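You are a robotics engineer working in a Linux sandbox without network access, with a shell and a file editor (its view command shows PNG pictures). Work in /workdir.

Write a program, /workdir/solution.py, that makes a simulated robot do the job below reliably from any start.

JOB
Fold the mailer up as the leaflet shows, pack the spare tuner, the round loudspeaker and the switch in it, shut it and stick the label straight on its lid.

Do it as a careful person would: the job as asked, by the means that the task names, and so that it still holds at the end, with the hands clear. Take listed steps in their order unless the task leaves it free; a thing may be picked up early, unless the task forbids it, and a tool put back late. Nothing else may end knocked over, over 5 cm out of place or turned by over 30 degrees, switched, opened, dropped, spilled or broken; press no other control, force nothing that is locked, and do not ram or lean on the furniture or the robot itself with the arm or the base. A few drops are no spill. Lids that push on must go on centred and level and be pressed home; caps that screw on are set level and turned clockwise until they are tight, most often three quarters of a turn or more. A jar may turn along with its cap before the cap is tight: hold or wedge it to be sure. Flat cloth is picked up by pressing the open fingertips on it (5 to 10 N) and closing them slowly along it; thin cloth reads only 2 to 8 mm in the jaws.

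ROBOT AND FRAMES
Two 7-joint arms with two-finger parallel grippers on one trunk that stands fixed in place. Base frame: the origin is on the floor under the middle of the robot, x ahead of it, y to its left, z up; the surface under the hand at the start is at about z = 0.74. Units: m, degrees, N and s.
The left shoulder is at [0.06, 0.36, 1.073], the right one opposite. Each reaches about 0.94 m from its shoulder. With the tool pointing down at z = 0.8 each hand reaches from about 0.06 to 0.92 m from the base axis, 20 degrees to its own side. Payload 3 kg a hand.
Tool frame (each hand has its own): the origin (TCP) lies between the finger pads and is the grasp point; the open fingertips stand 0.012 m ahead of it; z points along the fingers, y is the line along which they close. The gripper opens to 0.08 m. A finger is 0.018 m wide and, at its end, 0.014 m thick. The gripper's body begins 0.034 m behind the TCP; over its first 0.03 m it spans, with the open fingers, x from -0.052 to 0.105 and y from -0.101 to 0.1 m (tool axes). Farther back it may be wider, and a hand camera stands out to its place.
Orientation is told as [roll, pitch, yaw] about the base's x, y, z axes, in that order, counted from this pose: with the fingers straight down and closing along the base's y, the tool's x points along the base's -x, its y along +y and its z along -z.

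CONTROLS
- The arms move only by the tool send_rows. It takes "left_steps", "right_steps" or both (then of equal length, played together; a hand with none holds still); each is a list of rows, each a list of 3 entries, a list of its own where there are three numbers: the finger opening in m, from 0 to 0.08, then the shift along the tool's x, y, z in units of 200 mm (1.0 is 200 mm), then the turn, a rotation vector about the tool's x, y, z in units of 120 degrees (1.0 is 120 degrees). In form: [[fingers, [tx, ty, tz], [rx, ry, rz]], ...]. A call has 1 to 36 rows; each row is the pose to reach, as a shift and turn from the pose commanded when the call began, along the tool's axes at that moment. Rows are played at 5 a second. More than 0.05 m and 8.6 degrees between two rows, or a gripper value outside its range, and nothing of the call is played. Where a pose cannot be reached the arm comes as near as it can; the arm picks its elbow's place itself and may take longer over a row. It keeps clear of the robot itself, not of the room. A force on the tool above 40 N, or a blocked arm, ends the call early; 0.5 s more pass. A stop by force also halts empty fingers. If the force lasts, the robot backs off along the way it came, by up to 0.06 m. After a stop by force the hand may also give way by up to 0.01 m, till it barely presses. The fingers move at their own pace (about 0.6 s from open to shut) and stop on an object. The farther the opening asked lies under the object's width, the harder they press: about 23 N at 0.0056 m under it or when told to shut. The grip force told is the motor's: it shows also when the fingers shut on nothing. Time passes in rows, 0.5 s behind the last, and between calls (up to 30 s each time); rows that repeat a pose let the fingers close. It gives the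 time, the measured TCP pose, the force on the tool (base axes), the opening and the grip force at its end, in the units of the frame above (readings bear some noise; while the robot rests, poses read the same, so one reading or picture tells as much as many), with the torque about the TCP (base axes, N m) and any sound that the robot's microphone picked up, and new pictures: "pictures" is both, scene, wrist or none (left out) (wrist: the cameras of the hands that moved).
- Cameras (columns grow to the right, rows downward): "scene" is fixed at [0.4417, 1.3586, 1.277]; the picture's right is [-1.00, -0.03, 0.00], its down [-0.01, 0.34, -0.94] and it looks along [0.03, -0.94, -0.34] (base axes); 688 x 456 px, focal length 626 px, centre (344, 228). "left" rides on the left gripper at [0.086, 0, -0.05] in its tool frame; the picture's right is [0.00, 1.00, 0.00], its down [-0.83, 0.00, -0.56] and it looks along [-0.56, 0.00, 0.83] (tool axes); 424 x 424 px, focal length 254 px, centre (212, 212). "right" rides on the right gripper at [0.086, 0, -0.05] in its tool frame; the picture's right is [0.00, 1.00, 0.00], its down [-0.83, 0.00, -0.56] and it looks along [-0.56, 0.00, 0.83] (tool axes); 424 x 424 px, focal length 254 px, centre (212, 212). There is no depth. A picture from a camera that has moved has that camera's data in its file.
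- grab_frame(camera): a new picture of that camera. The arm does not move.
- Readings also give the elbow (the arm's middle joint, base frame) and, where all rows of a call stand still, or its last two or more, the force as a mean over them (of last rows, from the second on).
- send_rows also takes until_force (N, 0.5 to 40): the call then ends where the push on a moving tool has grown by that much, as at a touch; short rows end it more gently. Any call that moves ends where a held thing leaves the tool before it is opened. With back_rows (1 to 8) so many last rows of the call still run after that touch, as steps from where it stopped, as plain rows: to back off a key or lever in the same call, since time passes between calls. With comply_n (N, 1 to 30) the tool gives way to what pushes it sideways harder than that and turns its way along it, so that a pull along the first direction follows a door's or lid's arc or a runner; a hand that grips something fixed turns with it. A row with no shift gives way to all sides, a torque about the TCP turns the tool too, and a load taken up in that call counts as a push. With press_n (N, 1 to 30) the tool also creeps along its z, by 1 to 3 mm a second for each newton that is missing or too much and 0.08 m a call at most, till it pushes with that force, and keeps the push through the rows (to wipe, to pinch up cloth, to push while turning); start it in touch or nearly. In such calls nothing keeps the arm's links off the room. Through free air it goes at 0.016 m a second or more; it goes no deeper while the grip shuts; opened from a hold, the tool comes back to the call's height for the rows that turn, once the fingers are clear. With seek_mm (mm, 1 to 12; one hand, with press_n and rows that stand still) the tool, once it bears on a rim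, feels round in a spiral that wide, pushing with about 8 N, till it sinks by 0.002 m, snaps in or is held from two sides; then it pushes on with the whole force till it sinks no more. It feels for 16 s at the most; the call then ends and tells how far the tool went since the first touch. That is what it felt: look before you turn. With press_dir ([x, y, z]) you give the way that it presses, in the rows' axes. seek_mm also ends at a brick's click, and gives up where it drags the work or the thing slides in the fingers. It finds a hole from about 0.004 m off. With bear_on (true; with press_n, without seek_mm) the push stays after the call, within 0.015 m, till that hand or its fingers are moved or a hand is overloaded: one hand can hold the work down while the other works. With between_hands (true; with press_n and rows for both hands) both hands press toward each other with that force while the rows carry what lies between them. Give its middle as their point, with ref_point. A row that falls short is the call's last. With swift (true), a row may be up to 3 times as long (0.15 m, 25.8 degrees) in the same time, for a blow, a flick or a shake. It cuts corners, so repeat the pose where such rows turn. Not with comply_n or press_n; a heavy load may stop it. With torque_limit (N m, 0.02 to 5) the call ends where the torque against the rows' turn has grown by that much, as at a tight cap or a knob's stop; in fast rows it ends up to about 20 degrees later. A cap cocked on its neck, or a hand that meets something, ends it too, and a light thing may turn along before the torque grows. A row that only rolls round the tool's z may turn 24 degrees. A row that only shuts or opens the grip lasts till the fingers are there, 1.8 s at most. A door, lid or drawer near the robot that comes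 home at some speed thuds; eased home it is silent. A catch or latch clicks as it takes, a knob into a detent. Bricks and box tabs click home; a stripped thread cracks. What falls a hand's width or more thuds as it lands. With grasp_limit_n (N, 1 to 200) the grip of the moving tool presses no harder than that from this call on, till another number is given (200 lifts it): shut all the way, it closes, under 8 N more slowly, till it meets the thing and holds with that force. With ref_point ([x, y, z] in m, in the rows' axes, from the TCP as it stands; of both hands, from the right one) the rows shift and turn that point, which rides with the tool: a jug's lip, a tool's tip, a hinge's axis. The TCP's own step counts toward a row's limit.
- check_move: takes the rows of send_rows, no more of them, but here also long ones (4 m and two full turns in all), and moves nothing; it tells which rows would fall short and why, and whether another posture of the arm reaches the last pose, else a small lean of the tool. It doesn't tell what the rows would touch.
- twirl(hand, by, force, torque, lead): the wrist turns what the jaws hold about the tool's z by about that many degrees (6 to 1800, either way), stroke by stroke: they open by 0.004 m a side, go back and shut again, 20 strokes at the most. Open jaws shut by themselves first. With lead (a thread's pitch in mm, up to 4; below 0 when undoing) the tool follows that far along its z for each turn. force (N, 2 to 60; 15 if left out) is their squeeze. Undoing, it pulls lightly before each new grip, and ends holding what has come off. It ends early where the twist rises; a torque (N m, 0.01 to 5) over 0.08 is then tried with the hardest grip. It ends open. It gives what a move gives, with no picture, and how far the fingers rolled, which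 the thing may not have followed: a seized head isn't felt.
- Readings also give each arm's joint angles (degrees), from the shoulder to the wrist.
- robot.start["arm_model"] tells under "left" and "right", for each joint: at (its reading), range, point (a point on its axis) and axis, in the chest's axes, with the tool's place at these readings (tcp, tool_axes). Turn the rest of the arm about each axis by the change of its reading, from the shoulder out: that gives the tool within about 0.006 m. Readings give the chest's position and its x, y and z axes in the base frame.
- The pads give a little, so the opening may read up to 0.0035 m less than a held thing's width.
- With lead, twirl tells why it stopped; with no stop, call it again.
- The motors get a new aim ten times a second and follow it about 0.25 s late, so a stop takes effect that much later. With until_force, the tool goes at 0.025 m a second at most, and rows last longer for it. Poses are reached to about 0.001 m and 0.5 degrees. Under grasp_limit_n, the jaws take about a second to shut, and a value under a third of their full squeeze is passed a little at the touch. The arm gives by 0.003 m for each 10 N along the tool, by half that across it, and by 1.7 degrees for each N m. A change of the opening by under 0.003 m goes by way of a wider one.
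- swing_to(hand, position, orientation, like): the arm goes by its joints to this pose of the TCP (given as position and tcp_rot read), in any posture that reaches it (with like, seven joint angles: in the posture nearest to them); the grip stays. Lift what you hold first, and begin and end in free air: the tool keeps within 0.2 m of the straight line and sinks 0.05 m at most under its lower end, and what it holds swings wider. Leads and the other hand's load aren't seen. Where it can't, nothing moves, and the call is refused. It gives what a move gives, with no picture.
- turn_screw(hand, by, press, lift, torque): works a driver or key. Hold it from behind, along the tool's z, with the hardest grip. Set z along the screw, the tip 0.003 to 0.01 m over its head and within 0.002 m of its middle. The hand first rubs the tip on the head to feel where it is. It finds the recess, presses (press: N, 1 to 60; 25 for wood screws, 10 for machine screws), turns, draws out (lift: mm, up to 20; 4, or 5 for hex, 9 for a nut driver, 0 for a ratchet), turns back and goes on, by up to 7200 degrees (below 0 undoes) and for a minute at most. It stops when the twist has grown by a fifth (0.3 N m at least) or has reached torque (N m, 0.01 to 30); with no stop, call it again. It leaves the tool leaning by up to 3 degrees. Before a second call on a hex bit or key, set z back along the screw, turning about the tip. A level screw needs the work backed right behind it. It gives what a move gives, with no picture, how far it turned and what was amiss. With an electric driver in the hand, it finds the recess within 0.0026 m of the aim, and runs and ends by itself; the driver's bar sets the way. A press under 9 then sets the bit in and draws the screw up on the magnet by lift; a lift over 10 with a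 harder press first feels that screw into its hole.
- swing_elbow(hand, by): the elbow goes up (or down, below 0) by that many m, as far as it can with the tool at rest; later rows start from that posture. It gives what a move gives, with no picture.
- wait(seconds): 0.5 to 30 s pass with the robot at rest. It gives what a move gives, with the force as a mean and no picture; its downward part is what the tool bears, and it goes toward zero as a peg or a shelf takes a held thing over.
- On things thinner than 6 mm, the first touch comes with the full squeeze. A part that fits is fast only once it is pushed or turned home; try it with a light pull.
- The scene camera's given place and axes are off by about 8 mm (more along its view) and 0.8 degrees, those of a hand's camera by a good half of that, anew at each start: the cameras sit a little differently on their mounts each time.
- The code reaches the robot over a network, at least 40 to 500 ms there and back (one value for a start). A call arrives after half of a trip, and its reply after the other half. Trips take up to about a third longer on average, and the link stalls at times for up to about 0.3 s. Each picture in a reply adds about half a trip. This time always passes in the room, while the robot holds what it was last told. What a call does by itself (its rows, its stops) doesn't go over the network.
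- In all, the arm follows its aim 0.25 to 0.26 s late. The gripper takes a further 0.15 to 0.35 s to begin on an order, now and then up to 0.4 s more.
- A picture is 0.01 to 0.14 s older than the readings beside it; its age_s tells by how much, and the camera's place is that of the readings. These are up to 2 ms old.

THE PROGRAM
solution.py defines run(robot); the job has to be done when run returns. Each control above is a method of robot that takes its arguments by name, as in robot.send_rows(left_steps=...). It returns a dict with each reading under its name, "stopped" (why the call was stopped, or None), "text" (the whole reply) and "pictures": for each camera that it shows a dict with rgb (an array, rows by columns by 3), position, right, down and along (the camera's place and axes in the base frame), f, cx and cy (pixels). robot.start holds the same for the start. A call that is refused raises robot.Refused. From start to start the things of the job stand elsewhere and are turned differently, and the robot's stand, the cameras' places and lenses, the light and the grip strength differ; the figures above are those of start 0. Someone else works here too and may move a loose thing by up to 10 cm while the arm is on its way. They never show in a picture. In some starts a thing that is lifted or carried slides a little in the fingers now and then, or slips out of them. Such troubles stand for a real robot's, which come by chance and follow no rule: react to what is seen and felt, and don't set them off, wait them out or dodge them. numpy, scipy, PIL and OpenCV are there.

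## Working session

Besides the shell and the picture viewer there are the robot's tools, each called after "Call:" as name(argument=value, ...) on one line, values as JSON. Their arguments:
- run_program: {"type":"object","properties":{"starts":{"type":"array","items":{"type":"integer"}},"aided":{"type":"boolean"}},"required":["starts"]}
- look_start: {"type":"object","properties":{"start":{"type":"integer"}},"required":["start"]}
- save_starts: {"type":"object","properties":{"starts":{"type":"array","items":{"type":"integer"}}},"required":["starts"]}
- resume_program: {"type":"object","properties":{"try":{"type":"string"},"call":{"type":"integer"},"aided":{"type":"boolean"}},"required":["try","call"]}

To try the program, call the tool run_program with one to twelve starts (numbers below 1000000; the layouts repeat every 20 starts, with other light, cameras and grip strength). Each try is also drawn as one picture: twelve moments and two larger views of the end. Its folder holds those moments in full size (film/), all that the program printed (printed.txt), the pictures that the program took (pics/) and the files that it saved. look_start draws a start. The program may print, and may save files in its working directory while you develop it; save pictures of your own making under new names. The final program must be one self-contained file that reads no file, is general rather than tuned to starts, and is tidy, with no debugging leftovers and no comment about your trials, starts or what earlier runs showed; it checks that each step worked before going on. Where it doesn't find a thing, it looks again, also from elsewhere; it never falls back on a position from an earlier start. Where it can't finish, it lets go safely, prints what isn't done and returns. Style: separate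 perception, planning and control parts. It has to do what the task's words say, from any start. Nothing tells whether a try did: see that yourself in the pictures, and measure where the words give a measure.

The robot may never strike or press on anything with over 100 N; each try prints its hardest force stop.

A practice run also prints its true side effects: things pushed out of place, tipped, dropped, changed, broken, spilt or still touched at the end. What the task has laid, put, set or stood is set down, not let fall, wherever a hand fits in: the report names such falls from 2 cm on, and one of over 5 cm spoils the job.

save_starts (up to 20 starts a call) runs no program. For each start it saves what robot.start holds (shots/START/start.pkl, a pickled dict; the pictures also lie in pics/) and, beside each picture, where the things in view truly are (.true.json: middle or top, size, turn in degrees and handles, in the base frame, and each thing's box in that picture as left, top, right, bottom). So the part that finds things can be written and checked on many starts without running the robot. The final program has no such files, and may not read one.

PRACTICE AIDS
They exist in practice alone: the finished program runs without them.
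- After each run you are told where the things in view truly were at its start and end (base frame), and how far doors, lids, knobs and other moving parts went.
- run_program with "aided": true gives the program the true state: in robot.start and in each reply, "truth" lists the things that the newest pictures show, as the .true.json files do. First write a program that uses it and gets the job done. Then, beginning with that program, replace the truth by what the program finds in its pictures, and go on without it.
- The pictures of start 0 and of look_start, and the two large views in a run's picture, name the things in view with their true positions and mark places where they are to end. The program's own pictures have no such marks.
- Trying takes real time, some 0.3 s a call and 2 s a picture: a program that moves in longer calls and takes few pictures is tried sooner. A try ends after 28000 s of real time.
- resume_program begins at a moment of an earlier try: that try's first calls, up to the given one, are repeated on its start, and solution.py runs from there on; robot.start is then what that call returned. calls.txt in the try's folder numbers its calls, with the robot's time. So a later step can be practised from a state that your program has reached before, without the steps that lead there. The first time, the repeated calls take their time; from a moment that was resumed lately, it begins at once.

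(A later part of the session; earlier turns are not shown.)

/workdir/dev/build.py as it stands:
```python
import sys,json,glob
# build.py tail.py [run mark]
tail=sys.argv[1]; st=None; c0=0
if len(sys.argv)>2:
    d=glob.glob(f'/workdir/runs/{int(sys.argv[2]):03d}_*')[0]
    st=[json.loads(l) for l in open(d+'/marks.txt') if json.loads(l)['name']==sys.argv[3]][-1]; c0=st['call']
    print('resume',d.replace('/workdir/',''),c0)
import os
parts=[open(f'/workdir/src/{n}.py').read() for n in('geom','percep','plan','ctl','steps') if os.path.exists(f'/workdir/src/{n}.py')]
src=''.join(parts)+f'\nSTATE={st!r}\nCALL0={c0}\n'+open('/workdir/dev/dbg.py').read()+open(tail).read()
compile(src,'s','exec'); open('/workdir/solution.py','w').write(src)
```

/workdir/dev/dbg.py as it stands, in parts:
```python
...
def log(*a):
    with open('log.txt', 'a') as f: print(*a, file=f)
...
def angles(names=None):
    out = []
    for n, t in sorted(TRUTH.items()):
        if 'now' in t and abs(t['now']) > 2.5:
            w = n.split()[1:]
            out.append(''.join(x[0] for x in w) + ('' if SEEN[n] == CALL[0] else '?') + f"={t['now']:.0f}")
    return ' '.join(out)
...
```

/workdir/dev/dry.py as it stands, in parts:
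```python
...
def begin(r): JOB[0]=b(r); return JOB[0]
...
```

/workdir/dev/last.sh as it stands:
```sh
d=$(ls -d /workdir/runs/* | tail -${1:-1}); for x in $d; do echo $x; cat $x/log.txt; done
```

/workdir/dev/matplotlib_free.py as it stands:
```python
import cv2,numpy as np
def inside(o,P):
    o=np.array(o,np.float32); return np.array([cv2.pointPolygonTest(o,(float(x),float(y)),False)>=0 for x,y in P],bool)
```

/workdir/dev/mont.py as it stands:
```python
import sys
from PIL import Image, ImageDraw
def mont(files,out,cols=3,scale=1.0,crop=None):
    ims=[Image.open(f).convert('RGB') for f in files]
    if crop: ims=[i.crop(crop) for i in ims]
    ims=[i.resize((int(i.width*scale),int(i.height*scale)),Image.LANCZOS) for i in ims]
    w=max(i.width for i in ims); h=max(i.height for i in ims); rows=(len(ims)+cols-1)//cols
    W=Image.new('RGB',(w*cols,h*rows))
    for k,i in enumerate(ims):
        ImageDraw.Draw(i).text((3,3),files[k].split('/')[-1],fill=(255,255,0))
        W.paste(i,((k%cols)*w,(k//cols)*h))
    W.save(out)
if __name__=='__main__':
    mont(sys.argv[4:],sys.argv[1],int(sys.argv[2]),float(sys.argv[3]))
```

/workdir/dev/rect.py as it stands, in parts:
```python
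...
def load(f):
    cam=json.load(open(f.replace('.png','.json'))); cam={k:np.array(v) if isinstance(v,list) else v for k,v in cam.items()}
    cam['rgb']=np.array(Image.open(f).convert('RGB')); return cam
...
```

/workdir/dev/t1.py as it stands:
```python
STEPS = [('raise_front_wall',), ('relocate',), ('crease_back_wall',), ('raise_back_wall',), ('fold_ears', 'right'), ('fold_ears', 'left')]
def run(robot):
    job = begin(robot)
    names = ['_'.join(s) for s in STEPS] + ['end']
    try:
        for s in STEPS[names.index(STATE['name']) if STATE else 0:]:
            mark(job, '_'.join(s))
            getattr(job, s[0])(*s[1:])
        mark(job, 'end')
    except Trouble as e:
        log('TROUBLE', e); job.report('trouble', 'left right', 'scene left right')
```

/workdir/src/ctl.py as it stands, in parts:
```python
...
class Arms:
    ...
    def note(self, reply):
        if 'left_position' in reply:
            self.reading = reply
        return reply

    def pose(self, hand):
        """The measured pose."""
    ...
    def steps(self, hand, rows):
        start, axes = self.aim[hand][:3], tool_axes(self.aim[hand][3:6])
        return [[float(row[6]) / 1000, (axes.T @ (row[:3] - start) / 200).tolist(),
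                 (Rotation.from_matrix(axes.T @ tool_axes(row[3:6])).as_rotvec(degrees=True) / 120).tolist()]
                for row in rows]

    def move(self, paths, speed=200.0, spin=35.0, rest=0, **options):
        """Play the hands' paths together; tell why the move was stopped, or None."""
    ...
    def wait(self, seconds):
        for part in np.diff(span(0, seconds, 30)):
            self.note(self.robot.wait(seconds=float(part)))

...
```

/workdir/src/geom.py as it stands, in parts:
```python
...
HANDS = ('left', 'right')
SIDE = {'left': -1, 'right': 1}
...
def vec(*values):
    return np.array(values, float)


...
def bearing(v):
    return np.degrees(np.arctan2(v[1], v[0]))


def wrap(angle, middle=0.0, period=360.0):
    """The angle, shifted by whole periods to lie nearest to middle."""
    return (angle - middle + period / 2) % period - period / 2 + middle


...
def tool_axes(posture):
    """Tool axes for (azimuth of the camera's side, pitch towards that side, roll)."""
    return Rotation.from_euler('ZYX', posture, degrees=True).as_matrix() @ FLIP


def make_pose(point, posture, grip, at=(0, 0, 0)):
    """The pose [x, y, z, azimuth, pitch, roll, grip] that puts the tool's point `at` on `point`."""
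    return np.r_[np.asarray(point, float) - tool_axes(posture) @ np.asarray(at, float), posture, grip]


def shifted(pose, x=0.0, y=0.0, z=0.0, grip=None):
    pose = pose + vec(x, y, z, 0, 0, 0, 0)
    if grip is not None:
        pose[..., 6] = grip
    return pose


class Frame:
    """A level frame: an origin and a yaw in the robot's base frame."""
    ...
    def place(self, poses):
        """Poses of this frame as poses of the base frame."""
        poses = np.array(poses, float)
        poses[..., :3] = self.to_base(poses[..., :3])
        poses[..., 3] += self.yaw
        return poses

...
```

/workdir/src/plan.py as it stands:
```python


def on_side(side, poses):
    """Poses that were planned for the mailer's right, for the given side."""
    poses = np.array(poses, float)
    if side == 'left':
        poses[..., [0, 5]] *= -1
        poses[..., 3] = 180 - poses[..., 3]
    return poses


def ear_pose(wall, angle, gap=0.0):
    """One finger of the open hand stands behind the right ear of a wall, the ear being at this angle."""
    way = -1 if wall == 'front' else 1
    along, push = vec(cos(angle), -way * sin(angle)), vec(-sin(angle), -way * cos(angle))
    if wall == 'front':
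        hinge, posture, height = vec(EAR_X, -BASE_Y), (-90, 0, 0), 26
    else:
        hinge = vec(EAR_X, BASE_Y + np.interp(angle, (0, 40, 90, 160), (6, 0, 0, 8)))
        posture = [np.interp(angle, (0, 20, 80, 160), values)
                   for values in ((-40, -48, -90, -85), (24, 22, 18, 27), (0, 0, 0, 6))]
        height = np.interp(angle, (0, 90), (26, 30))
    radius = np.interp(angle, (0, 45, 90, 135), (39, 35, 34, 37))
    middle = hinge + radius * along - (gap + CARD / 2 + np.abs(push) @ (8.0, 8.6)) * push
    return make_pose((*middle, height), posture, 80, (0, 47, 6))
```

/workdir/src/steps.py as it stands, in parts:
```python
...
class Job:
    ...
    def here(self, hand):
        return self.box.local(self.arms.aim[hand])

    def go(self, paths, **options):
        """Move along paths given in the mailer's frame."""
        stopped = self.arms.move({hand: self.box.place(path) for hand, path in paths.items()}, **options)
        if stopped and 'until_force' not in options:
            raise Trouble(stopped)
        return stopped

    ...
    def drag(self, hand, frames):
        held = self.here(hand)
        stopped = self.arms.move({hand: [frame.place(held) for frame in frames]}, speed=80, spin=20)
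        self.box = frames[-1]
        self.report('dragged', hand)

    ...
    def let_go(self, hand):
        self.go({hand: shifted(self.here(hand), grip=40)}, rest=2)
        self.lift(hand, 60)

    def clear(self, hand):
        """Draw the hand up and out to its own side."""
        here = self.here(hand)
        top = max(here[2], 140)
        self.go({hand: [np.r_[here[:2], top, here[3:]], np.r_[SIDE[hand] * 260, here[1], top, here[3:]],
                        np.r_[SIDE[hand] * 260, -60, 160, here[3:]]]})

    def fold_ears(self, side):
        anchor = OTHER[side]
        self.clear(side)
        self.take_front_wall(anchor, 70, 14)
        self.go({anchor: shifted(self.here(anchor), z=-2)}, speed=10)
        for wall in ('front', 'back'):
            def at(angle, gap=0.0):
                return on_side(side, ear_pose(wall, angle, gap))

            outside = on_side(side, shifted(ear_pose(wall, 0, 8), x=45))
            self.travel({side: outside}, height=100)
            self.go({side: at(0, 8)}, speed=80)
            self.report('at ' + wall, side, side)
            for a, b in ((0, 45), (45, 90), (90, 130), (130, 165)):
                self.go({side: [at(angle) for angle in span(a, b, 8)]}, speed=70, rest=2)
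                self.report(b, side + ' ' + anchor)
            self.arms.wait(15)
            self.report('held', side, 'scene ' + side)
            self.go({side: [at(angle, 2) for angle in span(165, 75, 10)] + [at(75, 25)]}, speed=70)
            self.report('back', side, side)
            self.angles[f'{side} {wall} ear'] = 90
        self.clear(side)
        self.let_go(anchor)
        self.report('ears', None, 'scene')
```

```bash
cd /workdir; sed -i 's/self.take_front_wall(anchor, 70, 14)/self.take_front_wall(anchor, 73, 20)/' src/steps.py; sed -i 's/(24, 22, 18, 27), (0, 0, 0, 6)/(24, 22, 18, 24), (0, 0, 0, 6)/' src/plan.py; python dev/build.py dev/t1.py 25 fold_ears_right
```

```text
resume runs/025_start16 52
```

Call:
resume_program(try="runs/025_start16", call=52, aided=true)

```text
start 16: the program ran to its end; ended at 239 s after 21 calls; force stops 1, the hardest at 40 N; side effects: pc mailer front is still touched; picture: runs/026_start16/film.png
truly, at the start (base frame, m): mailer middle [0.436, -0.097, 0.741], turned -15.0 degrees; spare tuner middle [0.423, 0.311, 0.753], turned -158.0 degrees; mailer inside top [0.437, -0.093, 0.743], turned -15.0 degrees; round loudspeaker middle [0.495, 0.346, 0.757], turned 112.0 degrees; switch middle [0.569, 0.377, 0.755], turned 112.0 degrees; label middle [0.436, -0.42, 0.815], turned -99.0 degrees; mailer right outer wall middle [0.553, -0.127, 0.741], turned to -0.0 degrees (shut 90.0, open 0.0); mailer right wall top middle [0.583, -0.135, 0.741], turned to 0.0 degrees (shut 90.0, open 0.0); mailer right front ear middle [0.525, -0.203, 0.741], turned to -0.0 degrees (shut 90.0, open 0.0); mailer right inner wall middle [0.612, -0.143, 0.741], turned to 0.0 degrees (shut 90.0, open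 0.0); mailer right back ear middle [0.566, -0.048, 0.741], turned to 0.0 degrees (shut 90.0, open 0.0); mailer front wall middle [0.415, -0.175, 0.741], turned to 0.0 degrees (shut 90.0, open 0.0); mailer back wall middle [0.456, -0.018, 0.741], turned to -0.0 degrees (shut 90.0, open 0.0); order board middle [0.495, 0.346, 0.743], turned 112.0 degrees; mailer right lid wing middle [0.575, 0.033, 0.741], turned to 0.0 degrees (shut 90.0, open 0.0); mailer tuck flap middle [0.496, 0.132, 0.741], turned to -0.0 degrees (shut 90.0, open 0.0)
truly, at the end (base frame, m): mailer middle [0.389, -0.069, 0.742], turned -90.0 degrees; spare tuner middle [0.423, 0.311, 0.753], turned -158.0 degrees; mailer inside top [0.393, -0.069, 0.743], turned -90.0 degrees; round loudspeaker middle [0.495, 0.346, 0.757], turned 112.0 degrees; switch middle [0.569, 0.377, 0.755], turned 112.0 degrees; mailer left front ear middle [0.334, 0.044, 0.768], turned to -0.8 degrees (shut 90.0, open 0.0); mailer front wall middle [0.335, -0.069, 0.769], turned to 89.8 degrees (shut 90.0, open 0.0); mailer left outer wall middle [0.388, 0.052, 0.742], turned to 0.2 degrees (shut 90.0, open 0.0); mailer left wall top middle [0.388, 0.083, 0.742], turned to -0.1 degrees (shut 90.0, open 0.0); mailer right back ear middle [0.45, -0.182, 0.767], turned to -1.1 degrees (shut 90.0, open 0.0); mailer right lid wing middle [0.47, -0.171, 0.846], turned to 0.9 degrees (shut 90.0, open 0.0); mailer left back ear middle [0.449, 0.044, 0.767], turned to -1.1 degrees (shut 90.0, open 0.0); mailer left inner wall middle [0.388, 0.113, 0.742], turned to 0.1 degrees (shut 90.0, open 0.0); mailer right inner wall middle [0.389, -0.251, 0.742], turned to -0.0 degrees (shut 90.0, open 0.0); mailer back wall middle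 [0.45, -0.069, 0.768], turned to 74.5 degrees (shut 90.0, open 0.0); mailer right wall top middle [0.389, -0.221, 0.742], turned to 0.0 degrees (shut 90.0, open 0.0)
truly, parts that move: mailer right outer wall turns from 90 (shut) to 0 (open) degrees: -0 at the start, -0 to 0.8 on the way, 0 at the end; mailer right wall top turns from 90 (shut) to 0 (open) degrees: 0 at the start, 0 to 0 on the way, 0 at the end; mailer right front ear turns from 90 (shut) to 0 (open) degrees: -0 at the start, -0.9 to 163.9 on the way, 98 at the end; mailer right inner wall turns from 90 (shut) to 0 (open) degrees: 0 at the start, 0 to 0 on the way, -0 at the end; mailer right back ear turns from 90 (shut) to 0 (open) degrees: 0 at the start, -1.2 to 1.3 on the way, -1.1 at the end; mailer front wall turns from 90 (shut) to 0 (open) degrees: 0 at the start, 0 to 90.2 on the way, 89.8 at the end; mailer back wall turns from 90 (shut) to 0 (open) degrees: -0 at the start, -0 to 91.5 on the way, 74.5 at the end; mailer right lid wing turns from 90 (shut) to 0 (open) degrees: 0 at the start, 0 to 1 on the way, 0.9 at the end
```

```bash
cd /workdir; sh dev/last.sh
```

```text
/workdir/runs/026_start16
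== fold_ears_right call 52
[56] gripped l:[-72.3 -53.8  42.6] F[ 0.1 -0.2  0.2] g2.8 | d(-0.9,0.3,0.1) z0 t0 bw=76 fw=90
[60] at front r:[175.1 -72.1  30.6] F[0.4 0.2 0.4] g80.0 | d(-0.8,-0.9,0.0) z0 t0 bw=76 fw=90
[61] 45 r:[171.2 -38.9  31.9] F[ 1.  -1.4  0. ] g79.5 l:[-72.8 -53.5  42. ] F[-0.7  0.8  6.5] g2.9 | d(-3.2,2.7,2.3) z0 t0 bw?=76 fw=90 rfe=45
[62] 90 r:[146.3 -19.7  32.5] F[1.3 0.2 0.7] g79.5 l:[-72.9 -54.   42. ] F[-3.  -0.6  6.8] g2.8 | d(-1.9,0.3,0.8) z-0 t0 bw?=76 fw=90 rfe=108
[63] 130 r:[123.7 -16.3  31.6] F[0.6 0.2 0.4] g80.1 l:[-72.5 -54.4  41.7] F[-1.8 -0.2  7.7] g2.8 | d(-1.2,-0.8,0.0) z0 t0 bw?=76 fw=90 rfe=134
[64] 165 r:[104.1 -31.6  31.6] F[-0.1  0.4  0.1] g80.2 l:[-72.4 -54.5  41.7] F[-1.9 -0.8  8. ] g2.8 | d(-1.2,-1.0,0.1) z0 t0 bw?=76 fw=90 rfe=164
[67] held r:[104.2 -31.6  31.5] F[0.1 0.5 0.1] g80.1 | d(-1.0,-1.2,0.0) z0 t0 bw?=76 fw=90 rfe=164
[69] back r:[180.5 -29.1  31.7] F[-0.1  0.3  0.6] g80.1 | d(-1.0,-1.4,0.1) z0 t0 bw?=76 fw=90 rfe=98
  # 70 stopped in row 13 (right hand): the force on the tool passed its limit at 40 N (the readings are from after the stop); the commanded pose is now the measured one
TROUBLE stopped in row 13 (right hand): the force on the tool passed its limit at 40 N (the readings are from after the stop); the commanded pose is now the measured one
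[73] trouble l:[-71.9 -55.1  41.5] F[-3.7 -3.2 11.3] g2.8 r:[206.9 116.   64.3] F[-2.2 -5.9 10.2] g80.1 | d(-0.9,-1.3,0.2) z0 t0 bw=75 fw=90 rfe?=98
```

```bash
cd /workdir; python - <<'EOF'
s=open('src/steps.py').read()
s=s.replace("""        self.go({anchor: shifted(self.here(anchor), z=-2)}, speed=10)
        for wall""","""        self.drag(anchor, [Frame((390, -5 if side == 'right' else -120, 740), -90)])
        self.go({anchor: shifted(self.here(anchor), z=-2)}, speed=10)
        for wall""")
s=s.replace("shifted(ear_pose(wall, 0, 8), x=45))","shifted(ear_pose(wall, 0, 8), x=20))")
s=s.replace("self.arms.wait(15)","self.arms.wait(8)")
open('src/steps.py','w').write(s)
EOF
python dev/build.py dev/t1.py 25 fold_ears_right
```

```text
resume runs/025_start16 52
```

Call:
resume_program(try="runs/025_start16", call=52, aided=true)

```text
start 16: the program ran to its end; ended at 238 s after 26 calls; force stops 0; side effects: pc mailer front is still touched; pc mailer right back ear is still touched; picture: runs/027_start16/film.png
truly, at the start (base frame, m): mailer middle [0.436, -0.097, 0.741], turned -15.0 degrees; spare tuner middle [0.423, 0.311, 0.753], turned -158.0 degrees; mailer inside top [0.437, -0.093, 0.743], turned -15.0 degrees; round loudspeaker middle [0.495, 0.346, 0.757], turned 112.0 degrees; switch middle [0.569, 0.377, 0.755], turned 112.0 degrees; label middle [0.436, -0.42, 0.815], turned -99.0 degrees; mailer right outer wall middle [0.553, -0.127, 0.741], turned to -0.0 degrees (shut 90.0, open 0.0); mailer right wall top middle [0.583, -0.135, 0.741], turned to 0.0 degrees (shut 90.0, open 0.0); mailer right front ear middle [0.525, -0.203, 0.741], turned to -0.0 degrees (shut 90.0, open 0.0); mailer right inner wall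 middle [0.612, -0.143, 0.741], turned to 0.0 degrees (shut 90.0, open 0.0); mailer right back ear middle [0.566, -0.048, 0.741], turned to 0.0 degrees (shut 90.0, open 0.0); mailer front wall middle [0.415, -0.175, 0.741], turned to 0.0 degrees (shut 90.0, open 0.0); mailer back wall middle [0.456, -0.018, 0.741], turned to -0.0 degrees (shut 90.0, open 0.0); order board middle [0.495, 0.346, 0.743], turned 112.0 degrees; mailer right lid wing middle [0.575, 0.033, 0.741], turned to 0.0 degrees (shut 90.0, open 0.0); mailer tuck flap middle [0.496, 0.132, 0.741], turned to -0.0 degrees (shut 90.0, open 0.0)
truly, at the end (base frame, m): mailer middle [0.39, -0.004, 0.741], turned -89.0 degrees; spare tuner middle [0.423, 0.311, 0.753], turned -158.0 degrees; mailer inside top [0.394, -0.004, 0.743], turned -89.0 degrees; round loudspeaker middle [0.495, 0.346, 0.757], turned 112.0 degrees; switch middle [0.569, 0.377, 0.755], turned 112.0 degrees; mailer right wall top middle [0.392, -0.155, 0.742], turned to 0.0 degrees (shut 90.0, open 0.0); mailer left front ear middle [0.335, 0.109, 0.768], turned to -0.8 degrees (shut 90.0, open 0.0); mailer right inner wall middle [0.392, -0.186, 0.742], turned to -0.0 degrees (shut 90.0, open 0.0); mailer right outer wall middle [0.391, -0.125, 0.742], turned to 0.0 degrees (shut 90.0, open 0.0); mailer right back ear middle [0.423, -0.095, 0.769], turned to 85.2 degrees (shut 90.0, open 0.0); mailer front wall middle [0.336, -0.004, 0.769], turned to 89.9 degrees (shut 90.0, open 0.0); mailer right front ear middle [0.36, -0.09, 0.768], turned to 98.6 degrees (shut 90.0, open 0.0); mailer left outer wall middle [0.389, 0.117, 0.742], turned to 0.3 degrees (shut 90.0, open 0.0); mailer right lid wing middle [0.452, -0.105, 0.849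], turned to 0.9 degrees (shut 90.0, open 0.0); mailer left wall top middle [0.389, 0.148, 0.742], turned to -0.1 degrees (shut 90.0, open 0.0); mailer left back ear middle [0.445, 0.11, 0.768], turned to -1.1 degrees (shut 90.0, open 0.0)
truly, parts that move: mailer right outer wall turns from 90 (shut) to 0 (open) degrees: -0 at the start, -0 to 0.1 on the way, 0 at the end; mailer right wall top turns from 90 (shut) to 0 (open) degrees: 0 at the start, 0 to 0 on the way, 0 at the end; mailer right front ear turns from 90 (shut) to 0 (open) degrees: -0 at the start, -0.9 to 165.4 on the way, 98.6 at the end; mailer right inner wall turns from 90 (shut) to 0 (open) degrees: 0 at the start, 0 to 0 on the way, -0 at the end; mailer right back ear turns from 90 (shut) to 0 (open) degrees: 0 at the start, -1.2 to 85.3 on the way, 85.2 at the end; mailer front wall turns from 90 (shut) to 0 (open) degrees: 0 at the start, 0 to 90.3 on the way, 89.9 at the end; mailer back wall turns from 90 (shut) to 0 (open) degrees: -0 at the start, -0 to 79.8 on the way, 75.3 at the end; mailer right lid wing turns from 90 (shut) to 0 (open) degrees: 0 at the start, 0 to 1 on the way, 0.9 at the end
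```

```bash
cd /workdir; sh dev/last.sh
```

```text
/workdir/runs/027_start16
== fold_ears_right call 52
[56] gripped l:[-72.3 -53.8  42.6] F[ 0.1 -0.2  0.2] g2.8 | d(-0.9,0.3,0.1) z0 t0 bw=76 fw=90
[57] dragged l:[-71.5 -53.6  42.2] F[-0.1 -0.2  0.5] g2.8 | d(-0.2,0.4,0.2) z0 t0 bw=76 fw=90
[61] at front r:[175.  -71.4  30.4] F[-0.9  0.8  0.3] g79.6 | d(-0.2,-0.4,0.2) z0 t0 bw=75 fw=90
[62] 45 r:[171.5 -38.3  31.5] F[ 1.2 -1.   1.1] g80.0 l:[-72.2 -53.3  42.2] F[-0.5  1.6  5.7] g2.7 | d(-2.7,2.8,2.2) z0 t0 bw?=75 fw=90 rfe=46
[63] 90 r:[146.9 -19.1  32.6] F[ 1.  -0.2  0.6] g79.9 l:[-72.5 -53.8  41.9] F[-1.6  0.   6.9] g2.4 | d(-1.6,0.7,0.6) z-0 t0 bw?=75 fw=90 rfe=108
[64] 130 r:[123.5 -16.6  31.9] F[0.5 0.4 0.2] g79.8 l:[-72.4 -54.3  41.9] F[-1.8 -0.2  8.3] g2.4 | d(-0.8,-0.8,-0.0) z0 t0 bw?=75 fw=90 rfe=134
[65] 165 r:[104.8 -32.6  31.8] F[-0.2  0.5  0.2] g79.8 l:[-72.  -54.5  41.9] F[-1.1 -0.6  8.5] g2.4 | d(-0.8,-1.0,-0.0) z0 t0 bw?=75 fw=90 rfe=165
[68] held r:[104.8 -32.6  31.7] F[-0.   0.6  0.2] g79.8 | d(-0.4,-1.1,0.0) z0 t0 bw?=75 fw=90 rfe=165
[70] back r:[180.6 -27.7  30.1] F[-0.2  0.1  0.2] g79.8 | d(-0.4,-0.7,0.2) z0 t0 bw?=75 fw=90 rfe=99
[73] at back r:[163.4 112.9  32.2] F[9.2 2.4 5.5] g78.5 | d(-3.3,0.3,1.4) z-0 t0 bw?=75 fw=90 rbe=4 rfe?=99
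[74] 45 r:[167.3  54.4  32.4] F[ 1.2 -0.2  0.8] g79.7 l:[-72.9 -54.4  41.8] F[-2.9 -0.8  6.5] g2.8 | d(-2.2,0.4,1.0) z-0 t0 bw?=75 fw=90 rbe=52 rfe?=99
  # 75 right hand out of reach, approached as far as the arm can: row 7 (row 7: the arm would meet the other arm; short by 0.004 m and 1.0 degrees)
TROUBLE right hand out of reach, approached as far as the arm can
[78] trouble l:[-72.3 -54.1  41.8] F[-1.5 -0.5  3.7] g2.8 r:[151.3  18.5  36.6] F[ 0.8 -0.2 -0.3] g79.7 | d(-1.4,0.2,0.6) z-0 t0 bw?=75 fw=90 rbe=85 rfe=99
```

```bash
cd /workdir; cat > dev/t2.py <<'EOF'
def run(robot):
    job = begin(robot); A = job.arms
    job.box = Frame((390, -5, 740), -90)
    for h in HANDS: A.aim[h] = np.r_[A.pose(h)[:6], 0 if h == 'left' else 80]
    def show():
        for h in HANDS: log(h, job.here(h), A.reading[h + '_joint angles'], A.reading[h + '_elbow'])
    def chk(tag, h, path):
        rows = A.rows({h: job.box.place(np.atleast_2d(path))}, 200, 35)[h]
        r = robot.check_move(**{h + '_steps': A.steps(h, rows[:36])}); log(tag, len(rows), r['text'][:400].replace('\n', ' | '))
    show()
    P = [ear_pose('back', a) for a in range(50, 166, 8)]
    chk('ear', 'right', P)
    for d in ((0, 0, 40), (0, 40, 0), (40, 0, 0)):
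        chk(d, 'right', [shifted(p, *d) for p in P])
    job.let_go('left'); job.clear('left'); show()
    chk('ear, left away', 'right', P)
EOF
python dev/build.py dev/t2.py 27 fold_ears_right
```

```text
resume runs/027_start16 52
```

Call:
resume_program(try="runs/027_start16", call=74, aided=true)

```text
start 16: the program ran to its end; ended at 241 s after 8 calls; force stops 0; side effects: pc mailer right back ear is still touched; picture: runs/028_start16/film.png
truly, at the start (base frame, m): mailer middle [0.436, -0.097, 0.741], turned -15.0 degrees; spare tuner middle [0.423, 0.311, 0.753], turned -158.0 degrees; mailer inside top [0.437, -0.093, 0.743], turned -15.0 degrees; round loudspeaker middle [0.495, 0.346, 0.757], turned 112.0 degrees; switch middle [0.569, 0.377, 0.755], turned 112.0 degrees; label middle [0.436, -0.42, 0.815], turned -99.0 degrees; mailer right outer wall middle [0.553, -0.127, 0.741], turned to -0.0 degrees (shut 90.0, open 0.0); mailer right wall top middle [0.583, -0.135, 0.741], turned to 0.0 degrees (shut 90.0, open 0.0); mailer right front ear middle [0.525, -0.203, 0.741], turned to -0.0 degrees (shut 90.0, open 0.0); mailer right inner wall middle [0.612, -0.143, 0.741], turned to 0.0 degrees (shut 90.0, open 0.0); mailer right back ear middle [0.566, -0.048, 0.741], turned to 0.0 degrees (shut 90.0, open 0.0); mailer front wall middle [0.415, -0.175, 0.741], turned to 0.0 degrees (shut 90.0, open 0.0); mailer back wall middle [0.456, -0.018, 0.741], turned to -0.0 degrees (shut 90.0, open 0.0); order board middle [0.495, 0.346, 0.743], turned 112.0 degrees; mailer right lid wing middle [0.575, 0.033, 0.741], turned to 0.0 degrees (shut 90.0, open 0.0); mailer tuck flap middle [0.496, 0.132, 0.741], turned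 to -0.0 degrees (shut 90.0, open 0.0)
truly, at the end (base frame, m): mailer middle [0.387, 0.015, 0.741], turned -92.0 degrees; spare tuner middle [0.423, 0.311, 0.753], turned -158.0 degrees; mailer inside top [0.391, 0.015, 0.743], turned -92.0 degrees; round loudspeaker middle [0.495, 0.346, 0.757], turned 112.0 degrees; switch middle [0.569, 0.377, 0.755], turned 112.0 degrees; mailer right inner wall middle [0.379, -0.167, 0.742], turned to -0.0 degrees (shut 90.0, open 0.0); mailer right back ear middle [0.429, -0.098, 0.769], turned to 25.3 degrees (shut 90.0, open 0.0); mailer right wall top middle [0.381, -0.137, 0.742], turned to 0.0 degrees (shut 90.0, open 0.0); mailer right outer wall middle [0.382, -0.106, 0.742], turned to 0.0 degrees (shut 90.0, open 0.0); mailer right front ear middle [0.349, -0.07, 0.77], turned to 98.5 degrees (shut 90.0, open 0.0); mailer left inner wall middle [0.394, 0.197, 0.742], turned to 0.1 degrees (shut 90.0, open 0.0); mailer left front ear middle [0.334, 0.13, 0.767], turned to -0.8 degrees (shut 90.0, open 0.0); mailer back wall middle [0.444, 0.012, 0.769], turned to 83.3 degrees (shut 90.0, open 0.0); mailer left wall top middle [0.393, 0.166, 0.742], turned to -0.1 degrees (shut 90.0, open 0.0); mailer left lid wing middle [0.456, 0.114, 0.849], turned to 0.2 degrees (shut 90.0, open 0.0); mailer lid middle [0.452, 0.012, 0.848], turned to 0.6 degrees (shut 90.0, open 0.0)
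truly, parts that move: mailer right outer wall turns from 90 (shut) to 0 (open) degrees: -0 at the start, -0 to 0.1 on the way, 0 at the end; mailer right wall top turns from 90 (shut) to 0 (open) degrees: 0 at the start, 0 to 0 on the way, 0 at the end; mailer right front ear turns from 90 (shut) to 0 (open) degrees: -0 at the start, -0.9 to 165.3 on the way, 98.5 at the end; mailer right inner wall turns from 90 (shut) to 0 (open) degrees: 0 at the start, 0 to 0 on the way, -0 at the end; mailer right back ear turns from 90 (shut) to 0 (open) degrees: 0 at the start, -1.2 to 49.8 on the way, 25.3 at the end; mailer front wall turns from 90 (shut) to 0 (open) degrees: 0 at the start, 0 to 90.3 on the way, 82.5 at the end; mailer back wall turns from 90 (shut) to 0 (open) degrees: -0 at the start, -0 to 90.3 on the way, 83.3 at the end; mailer right lid wing turns from 90 (shut) to 0 (open) degrees: 0 at the start, 0 to 1 on the way, 0.9 at the end
```

```bash
cd /workdir; sh dev/last.sh; python dev/mont.py view/m.png 2 1 runs/027_start16/pics/07[678]_*.png; ls runs/027_start16/pics/*.png
```

```text
/workdir/runs/028_start16
left [-72.6 -54.4  42.  180.4  19.8   0.1   0. ] [12.6, 23.6, 39.2, 146.1, 97.4, -1.5, -139.7] [0.2313, 0.2686, 1.3347]
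right [167.5  54.6  33.1 294.7  20.2  -0.2  80. ] [43.8, 26.0, -9.0, 134.6, 144.0, 0.4, -132.4] [0.223, -0.2245, 1.3194]
ear 15 right hand would fall short: row 6, 7, 8, 9, 10, 11, 12, 13, 14, 15 (row 6: the arm would meet the other arm; short by 0.005 m and 1.0 degrees; another posture of the arm reaches the last pose)
(0, 0, 40) 16 right hand would fall short: row 6, 7, 8, 9, 10, 11, 12, 13, 14, 15, 16 (row 6: the arm would meet the other arm; short by 0.004 m and 2.0 degrees; another posture of the arm reaches the last pose)
(0, 40, 0) 15 right hand would fall short: row 10, 11, 12, 13, 14, 15 (row 10: the arm would meet the other arm; short by 0.005 m and 1.0 degrees; another posture of the arm reaches the last pose)
(40, 0, 0) 15 right hand would fall short: row 12, 13, 14, 15 (row 12: the arm would meet the other arm; short by 0.005 m and 1.0 degrees; another posture of the arm reaches the last pose)
left [-260.   -60.   160.   180.4   19.8    0.1   40. ] [-16.1, -30.6, 37.8, 173.7, 62.0, 43.3, -123.0] [-0.028, 0.28, 1.3773]
right [167.5  54.6  33.1 294.7  20.2  -0.2  80. ] [44.0, 26.1, -9.2, 134.6, 144.0, 0.3, -132.4] [0.2214, -0.2221, 1.3205]
ear, left away 15 every row is in reach
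runs/027_start16/pics/083_right.png
runs/027_start16/pics/091_scene.png
runs/027_start16/pics/092_right.png
runs/027_start16/pics/094_right.png
runs/027_start16/pics/097_right.png
runs/027_start16/pics/101_scene.png
runs/027_start16/pics/102_left.png
runs/027_start16/pics/103_right.pngTraceback (most recent call last):
  File "/workdir/dev/mont.py", line 14, in <module>
    mont(sys.argv[4:],sys.argv[1],int(sys.argv[2]),float(sys.argv[3]))
    ~~~~^^^^^^^^^^^^^^^^^^^^^^^^^^^^^^^^^^^^^^^^^^^^^^^^^^^^^^^^^^^^^^
  File "/workdir/dev/mont.py", line 4, in mont
    ims=[Image.open(f).convert('RGB') for f in files]
         ~~~~~~~~~~^^^
    fp = builtins.open(filename, "rb")
FileNotFoundError: [Errno 2] No such file or directory: 'runs/027_start16/pics/07[678]_*.png'
```

```bash
cd /workdir; cat >> src/geom.py <<'EOF'


class ArmModel:
    """An arm's kinematics in the base frame, from the model that the robot tells at the start."""

    def __init__(self, start, hand):
        model, chest = start['arm_model'][hand], np.array(start['chest axes']).T
        origin = np.array(start['chest position'])
        self.hand = hand
        self.at, self.limits = np.array(model['at']), np.array(model['range'])
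        self.points = 1000 * (np.array(model['point']) @ chest.T + origin)
        self.axes = np.array(model['axis']) @ chest.T
        self.tcp = 1000 * (chest @ model['tcp'] + origin)
        self.tool = chest @ np.array(model['tool_axes']).T

    def forward(self, joints):
        """The joints' points, the TCP and the tool's axes."""
        rotation, shift, points = np.eye(3), np.zeros(3), []
        turns = Rotation.from_rotvec(self.axes * np.radians(joints - self.at)[:, None]).as_matrix()
        for point, own in zip(self.points, turns):
            points.append(rotation @ point + shift)
            rotation, shift = rotation @ own, shift + rotation @ (point - own @ point)
        return np.array(points), rotation @ self.tcp + shift, rotation @ self.tool

    def swivel(self, points):
        """How far the elbow is swung outwards from straight up, about the line from shoulder to wrist."""
        line = points[4] - points[0]
        level = np.cross(line, (0, 0, 1))
        up = np.cross(level, line / np.linalg.norm(line))
        elbow = points[3] - points[0]
        return SIDE[self.hand] * bearing((elbow @ up, elbow @ level))

    def solve(self, pose, swivel, seed=None):
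        """Joint angles for a pose with the elbow swung out by so much, and the misfit that is left."""
        axes = tool_axes(pose[3:6])

        def misfit(joints):
            points, tcp, tool = self.forward(joints)
            return np.r_[tcp - pose[:3], 3 * Rotation.from_matrix(tool @ axes.T).as_rotvec(degrees=True),
                         0.3 * (self.swivel(points) - swivel)]

        if seed is None:
            side = SIDE[self.hand]
            aim = bearing(pose[:2] - self.points[0, :2])
            seed = vec(-aim + side * swivel, 25, -side * swivel, 125, side * 40, 45, wrap(pose[3] - 180 - aim, -45))
        low, high = self.limits.T
        fit = optimize.least_squares(misfit, np.clip(seed, low + 3, high - 3), bounds=(low + 2, high - 2),
                                     diff_step=1e-5, ftol=1e-4, max_nfev=40)
        return fit.x, np.linalg.norm(fit.fun[:6])
EOF
cat > /tmp/t.py <<'EOF'
import sys; sys.path.insert(0,'/workdir/dev')
from clear import *
import pickle,time
exec(open('/workdir/src/plan.py').read())
st=pickle.load(open('/workdir/shots/16/start.pkl','rb'))
M={h:ArmModel(st,h) for h in HANDS}
print(st['arm_model']['right']['range'],st['arm_model']['right']['axis'],st['arm_model']['right']['at'])
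for h,q in(('left',[12.6, 23.6, 39.2, 146.1, 97.4, -1.5, -139.7]),('right',[43.8, 26.0, -9.0, 134.6, 144.0, 0.4, -132.4])):
    p,t,R=M[h].forward(np.array(q)); print(h,t,p[3],p[4],M[h].swivel(p))
for h in HANDS:
  for j in range(7):
    q=M[h].at.copy(); q[j]+=20; p,t,R=M[h].forward(q); print(h,j,(t-M[h].tcp).round(),M[h].swivel(p).round(),Rotation.from_matrix(R@M[h].tool.T).as_rotvec(degrees=True).round())
EOF
python /tmp/t.py
```

```text
[[-164.0, 164.0], [-99.0, 99.0], [-164.0, 164.0], [6.0, 174.0], [-164.0, 164.0], [-33.0, 179.0], [-209.0, 119.0]] [[0.0, 0.0, 1.0], [-0.3482, 0.9374, 0.0], [-0.0808, -0.03, 0.9963], [-0.4289, 0.9033, -0.0076], [0.7649, 0.3587, -0.535], [-0.4246, 0.9054, 0.0], [0.0, 0.0, -1.0]] [20.37, -4.94, 5.05, 127.26, 0.51, 57.66, 25.13]
left [336.4  67.7 781.8] [ 229.3  268.6 1336.9] [279.6  74.3 999.3] 14.972834234320382
right [ 444.7 -171.9  773.1] [ 221.6 -222.9 1321.2] [ 403.1 -120.7  988.2] -4.011495710814411
left 0 [ -61. -152.    0.] -2.0 [  0.   0. -20.]
left 1 [ -24.    2. -161.] 1.0 [ 2. 20.  0.]
left 2 [ -59. -148.  -11.] -7.0 [  5.  -0. -19.]
left 3 [-132.   30. -140.] -1.0 [ 4. 20.  0.]
left 4 [ -5. -48.   8.] -2.0 [-17.   3.   9.]
left 5 [-75.  14. -18.] -2.0 [ 4. 20.  0.]
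left 6 [0. 0. 0.] -2.0 [ 0.  0. 20.]
right 0 [-103.  145.    0.] -0.0 [ 0.  0. 20.]
right 1 [ -35.  -13. -173.] 1.0 [-7. 19.  0.]
right 2 [-102.  144.   -4.] -2.0 [-2. -1. 20.]
right 3 [-130.  -63. -136.] -0.0 [-9. 18. -0.]
right 4 [-15.  41.   7.] -0.0 [ 15.   7. -11.]
right 5 [-69. -32. -18.] -0.0 [-8. 18.  0.]
right 6 [0. 0. 0.] -0.0 [  0.   0. -20.]
```

```bash
cd /workdir; python - <<'EOF'
s=open('src/geom.py').read()
s=s.replace("seed = vec(-aim + side * swivel, 25, -side * swivel, 125, side * 40, 45, wrap(pose[3] - 180 - aim, -45))","seed = vec(side * aim - swivel, 30, swivel, 125, 0, 50, wrap(side * (aim - pose[3] + 180), -45))")
open('src/geom.py','w').write(s)
EOF
cat > /tmp/t.py <<'EOF'
import sys; sys.path.insert(0,'/workdir/dev')
from clear import *
import pickle,time
np.set_printoptions(precision=0)
exec(open('/workdir/src/plan.py').read())
st=pickle.load(open('/workdir/shots/16/start.pkl','rb'))
M={h:ArmModel(st,h) for h in HANDS}
t0=time.time()
for xb in(300,390,480):
  F=Frame((xb,-5,740),-90)
  for n,h,p in(('anchor','left',on_side('left',make_pose((73,-53.5,42),(0,20,0),0))),('ear0','right',ear_pose('back',0)),('ear160','right',ear_pose('back',160)),('fear','right',ear_pose('front',0))):
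    for sw in(0,25,50):
        q,e=M[h].solve(F.place(p),sw); P,_,_=M[h].forward(q); print(xb,n,sw,q,round(e,1),'elbow',P[3],'wrist-j7',F.axes.T@(P[4]-P[6]),M[h].swivel(P).round())
print(time.time()-t0)
EOF
python /tmp/t.py
```

```text
300 anchor 0 [  64.   14.   -0.  153.  123.   10. -148.] 0.0 elbow [ 128.  217. 1359.] wrist-j7 [ 33. -47. 126.] 0.0
300 anchor 25 [ -0.  29.  52. 169.  21. -24. -65.] 0.0 elbow [ 256.  296. 1326.] wrist-j7 [-72. -80.  88.] 25.0
300 anchor 50 [-11.  42.  67. 164.  53. -31. -97.] 0.6 elbow [ 307.  329. 1285.] wrist-j7 [-26. -87. 105.] 41.0
300 ear0 0 [ 16.  27.   3. 162. -22. -31. -11.] 0.4 elbow [ 266. -296. 1318.] wrist-j7 [ 84. -91.  63.] 1.0
300 ear0 25 [-16.  34.  42. 162.  17. -31. -50.] 0.0 elbow [ 292. -371. 1302.] wrist-j7 [  29. -113.   75.] 25.0
300 ear0 50 [-24.  38.  51. 161.  30. -31. -64.] 2.6 elbow [ 301. -397. 1290.] wrist-j7 [  10. -110.   84.] 32.0
300 ear160 0 [ 92.  28. -24. 159.  56. -16.  11.] 1.1 elbow [  86. -145. 1317.] wrist-j7 [  17. -122.   64.] -12.0
300 ear160 25 [105.  31. -62. 155. -71.  -6. 117.] 8.1 elbow [  81. -153. 1325.] wrist-j7 [ 64.  -1. 123.] -28.0
300 ear160 50 [ -42.   59.   73.  157. -115.   69.  117.] 0.9 elbow [ 322. -492. 1217.] wrist-j7 [ 67.  -4. 121.] 58.0
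300 fear 0 [ 25.  13.  -0. 167. -88.   0. 113.] 0.0 elbow [ 196. -297. 1363.] wrist-j7 [ 81.  34. 107.] 0.0
300 fear 25 [-41.  27.  59. 168. -96.  23. 111.] 0.0 elbow [ 243. -427. 1335.] wrist-j7 [ 82.  32. 107.] 25.0
300 fear 50 [ -59.   49.   69.  169. -101.   46.  106.] 0.0 elbow [ 258. -543. 1257.] wrist-j7 [ 84.  25. 107.] 50.0
390 anchor 0 [  53.   18.   -0.  148.   98.   12. -134.] 0.0 elbow [ 166.  221. 1349.] wrist-j7 [ 21. -63. 121.] -0.0
390 anchor 25 [ -8.  30.  54. 156.  45. -12. -96.] 0.0 elbow [ 266.  320. 1323.] wrist-j7 [-28. -88. 104.] 25.0
390 anchor 50 [ -19.   52.   70.  146.   83.  -31. -141.] 0.1 elbow [ 336.  375. 1247.] wrist-j7 [ 28. -55. 124.] 49.0
390 ear0 0 [ 10.  31.   0. 145. -47. -21.   8.] 0.0 elbow [ 289. -319. 1302.] wrist-j7 [102. -70.  62.] 0.0
390 ear0 25 [-18.  36.  42. 148.  31. -19. -67.] 0.0 elbow [ 301. -379. 1293.] wrist-j7 [   6. -110.   84.] 25.0
390 ear0 50 [ -31.   52.   62.  139.   67.  -31. -110.] 0.2 elbow [ 331. -441. 1236.] wrist-j7 [-41. -74. 110.] 46.0
390 ear160 0 [  5.  23.  26. 143. -98.  24. 117.] 3.9 elbow [ 249. -309. 1334.] wrist-j7 [ 66.  -2. 122.] 10.0
390 ear160 25 [ -21.   32.   50.  144. -105.   37.  116.] 0.0 elbow [ 282. -377. 1312.] wrist-j7 [ 68.  -5. 121.] 25.0
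390 ear160 50 [ -40.   54.   68.  145. -112.   59.  109.] 0.0 elbow [ 318. -478. 1235.] wrist-j7 [ 73. -15. 117.] 50.0
390 fear 0 [ 33.  13.   0. 167.  -3.   0.  36.] 0.0 elbow [ 186. -278. 1363.] wrist-j7 [ 52. -71. 107.] 0.0
390 fear 25 [-41.  29.  55. 159. -82.  24.  92.] 0.0 elbow [ 252. -437. 1325.] wrist-j7 [ 88.   3. 107.] 25.0
390 fear 50 [-59.  52.  68. 158. -93.  47.  93.] 0.0 elbow [ 263. -549. 1245.] wrist-j7 [ 88.   4. 107.] 50.0
480 anchor 0 [  42.   23.   -0.  140.   75.   15. -121.] 0.0 elbow [ 206.  227. 1333.] wrist-j7 [  6. -75. 116.] -0.0
480 anchor 25 [-20.  37.  41. 143. -57.   5. -20.] 0.0 elbow [ 304.  393. 1287.] wrist-j7 [-114.  -30.   72.] 25.0
480 anchor 50 [-42.  58.  60. 139. -85.  27.  -5.] 0.0 elbow [ 323.  499. 1207.] wrist-j7 [-119.   -7.   71.] 50.0
480 ear0 0 [  26.   33.    0.  124.   85.   10. -107.] 0.0 elbow [ 278. -256. 1293.] wrist-j7 [-39. -77. 108.] 0.0
480 ear0 25 [ -7.  37.  30. 132.  35.  -6. -71.] 0.4 elbow [ 310. -351. 1282.] wrist-j7 [  -1. -108.   86.] 18.0
480 ear0 50 [-48.  62.  56. 124. -96.  25.  26.] 0.0 elbow [ 313. -538. 1179.] wrist-j7 [113. -45.  65.] 50.0
480 ear160 0 [ 25.  28.  -0. 131. -88.  14. 106.] 0.0 elbow [ 261. -269. 1314.] wrist-j7 [ 75. -18. 115.] 0.0
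480 ear160 25 [ -18.   37.   43.  131. -100.   35.  104.] 0.0 elbow [ 304. -379. 1288.] wrist-j7 [ 76. -21. 114.] 25.0
480 ear160 50 [ -38.   57.   64.  133. -109.   55.   98.] 0.0 elbow [ 330. -474. 1216.] wrist-j7 [ 78. -29. 111.] 50.0
480 fear 0 [ 27.  18.  -0. 154.   0.   8.  27.] 0.0 elbow [ 217. -281. 1348.] wrist-j7 [ 40. -79. 107.] 0.0
480 fear 25 [-36.  32.  50. 148. -69.  26.  75.] 0.0 elbow [ 270. -435. 1311.] wrist-j7 [ 85. -22. 107.] 25.0
480 fear 50 [-55.  54.  66. 146. -86.  48.  82.] 0.0 elbow [ 280. -542. 1231.] wrist-j7 [ 87. -13. 107.] 50.0
3.063161849975586
```

```bash
cd /workdir; cat >> src/ctl.py <<'EOF'

    def joints(self, hand):
        return np.array(self.reading[hand + '_joint angles'])

    def swing(self, hand, pose, joints):
        """Go by the joints to a pose, in the posture nearest to these angles."""
        level = Rotation.from_euler('ZYX', pose[3:6], degrees=True) * Rotation.from_euler('z', 180, degrees=True)
        reply = self.note(self.robot.swing_to(hand=hand, position=(pose[:3] / 1000).tolist(), like=joints.tolist(),
                                              orientation=level.as_euler('xyz', degrees=True).tolist()))
        self.aim[hand] = np.r_[pose[:6], self.aim[hand][6]]
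        if reply['stopped']:
            self.aim[hand] = self.pose(hand)
        return reply['stopped']
EOF
cat > dev/t2.py <<'EOF'
def run(robot):
    job = begin(robot); A = job.arms
    job.box = Frame((420, -5, 740), -90); M = {h: ArmModel(robot.start, h) for h in HANDS}
    rec = []
    def show(t, h):
        q = A.joints(h); log(t, job.here(h), q, 'sw %.0f' % M[h].swivel(M[h].forward(q)[0]), 'err', A.pose(h)[:6] - A.aim[h][:6], A.reading['clock'])
    def go(h, P, **k):
        P = np.atleast_2d(P); rows = A.rows({h: job.box.place(P)}, k.get('speed', 200), 35)[h]; q0 = A.joints(h); a0 = A.aim[h].copy()
        s = A.move({h: job.box.place(P)}, **k); rec.append((h, q0, a0, rows, A.joints(h))); show(s or 'ok', h)
    for h in ('right', 'left'):
        for sw in (45, 20):
            up = lambda p: on_side(h, shifted(p, z=130))
            p = job.box.place(up(ear_pose('back', 0))); q, e = M[h].solve(p, sw); log('like', q, e)
            A.swing(h, p, q); show('swung', h)
            go(h, up(ear_pose('back', 0)), rest=15)
            go(h, [up(ear_pose('back', a)) for a in range(0, 81, 10)], speed=70)
            go(h, [up(ear_pose('back', a)) for a in range(80, 161, 10)], speed=70)
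            go(h, up(make_pose((150, -60, 40), (-90, 0, 0), 80)))
            go(h, up(make_pose((150, -60, 40), (0, 0, 0), 80)))
            go(h, up(make_pose((150, -60, 40), (90, 0, 0), 80)))
            go(h, up(make_pose((150, 150, 40), (90, 20, 0), 80)))
            go(h, up(make_pose((300, 0, 80), (0, 0, 0), 80)))
    import pickle; pickle.dump(rec, open('rec.pkl', 'wb'))
EOF
python dev/build.py dev/t2.py
```

```text
(no output)
```

Call:
run_program(starts=[16], aided=true)

```text
start 16: the program ran to its end; ended at 106 s after 36 calls; force stops 0; side effects: none; picture: runs/029_start16/film.png
truly, at the start (base frame, m): mailer middle [0.436, -0.097, 0.741], turned -15.0 degrees; spare tuner middle [0.423, 0.311, 0.753], turned -158.0 degrees; mailer inside top [0.437, -0.093, 0.743], turned -15.0 degrees; round loudspeaker middle [0.495, 0.346, 0.757], turned 112.0 degrees; switch middle [0.569, 0.377, 0.755], turned 112.0 degrees; label middle [0.436, -0.42, 0.815], turned -99.0 degrees; mailer right outer wall middle [0.553, -0.127, 0.741], turned to -0.0 degrees (shut 90.0, open 0.0); mailer right wall top middle [0.583, -0.135, 0.741], turned to 0.0 degrees (shut 90.0, open 0.0); mailer right front ear middle [0.525, -0.203, 0.741], turned to -0.0 degrees (shut 90.0, open 0.0); mailer right inner wall middle [0.612, -0.143, 0.741], turned to 0.0 degrees (shut 90.0, open 0.0); mailer right back ear middle [0.566, -0.048, 0.741], turned to 0.0 degrees (shut 90.0, open 0.0); mailer front wall middle [0.415, -0.175, 0.741], turned to 0.0 degrees (shut 90.0, open 0.0); mailer back wall middle [0.456, -0.018, 0.741], turned to -0.0 degrees (shut 90.0, open 0.0); order board middle [0.495, 0.346, 0.743], turned 112.0 degrees; mailer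 right lid wing middle [0.575, 0.033, 0.741], turned to 0.0 degrees (shut 90.0, open 0.0); mailer tuck flap middle [0.496, 0.132, 0.741], turned to -0.0 degrees (shut 90.0, open 0.0)
truly, at the end (base frame, m): mailer middle [0.436, -0.097, 0.741], turned -15.0 degrees; spare tuner middle [0.423, 0.311, 0.753], turned -158.0 degrees; mailer inside top [0.437, -0.093, 0.743], turned -15.0 degrees; round loudspeaker middle [0.495, 0.346, 0.757], turned 112.0 degrees; switch middle [0.569, 0.377, 0.755], turned 112.0 degrees; label middle [0.436, -0.42, 0.815], turned -99.0 degrees; label feeder middle [0.486, -0.427, 0.777], turned -99.0 degrees; order board middle [0.495, 0.346, 0.743], turned 112.0 degrees; mailer front wall middle [0.415, -0.175, 0.741], turned to 0.0 degrees (shut 90.0, open 0.0); mailer right front ear middle [0.525, -0.203, 0.741], turned to -0.0 degrees (shut 90.0, open 0.0); mailer tuck flap middle [0.496, 0.132, 0.741], turned to -0.0 degrees (shut 90.0, open 0.0); mailer left front ear middle [0.306, -0.145, 0.741], turned to -0.0 degrees (shut 90.0, open 0.0); mailer left lid wing middle [0.378, 0.085, 0.741], turned to 0.0 degrees (shut 90.0, open 0.0); mailer right outer wall middle [0.553, -0.127, 0.741], turned to -0.0 degrees (shut 90.0, open 0.0); mailer right wall top middle [0.583, -0.135, 0.741], turned to 0.0 degrees (shut 90.0, open 0.0); mailer lid middle [0.476, 0.058, 0.741], turned to -0.0 degrees (shut 90.0, open 0.0)
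truly, parts that move: mailer right outer wall turns from 90 (shut) to 0 (open) degrees: -0 at the start, -0 to -0 on the way, -0 at the end; mailer right wall top turns from 90 (shut) to 0 (open) degrees: 0 at the start, 0 to 0 on the way, 0 at the end; mailer right front ear turns from 90 (shut) to 0 (open) degrees: -0 at the start, -0 to -0 on the way, -0 at the end; mailer right inner wall turns from 90 (shut) to 0 (open) degrees: 0 at the start, 0 to 0 on the way, 0 at the end; mailer right back ear turns from 90 (shut) to 0 (open) degrees: 0 at the start, 0 to 0 on the way, 0 at the end; mailer front wall turns from 90 (shut) to 0 (open) degrees: 0 at the start, 0 to 0 on the way, 0 at the end; mailer back wall turns from 90 (shut) to 0 (open) degrees: -0 at the start, -0 to -0 on the way, -0 at the end; mailer right lid wing turns from 90 (shut) to 0 (open) degrees: 0 at the start, 0 to 0 on the way, 0 at the end
```

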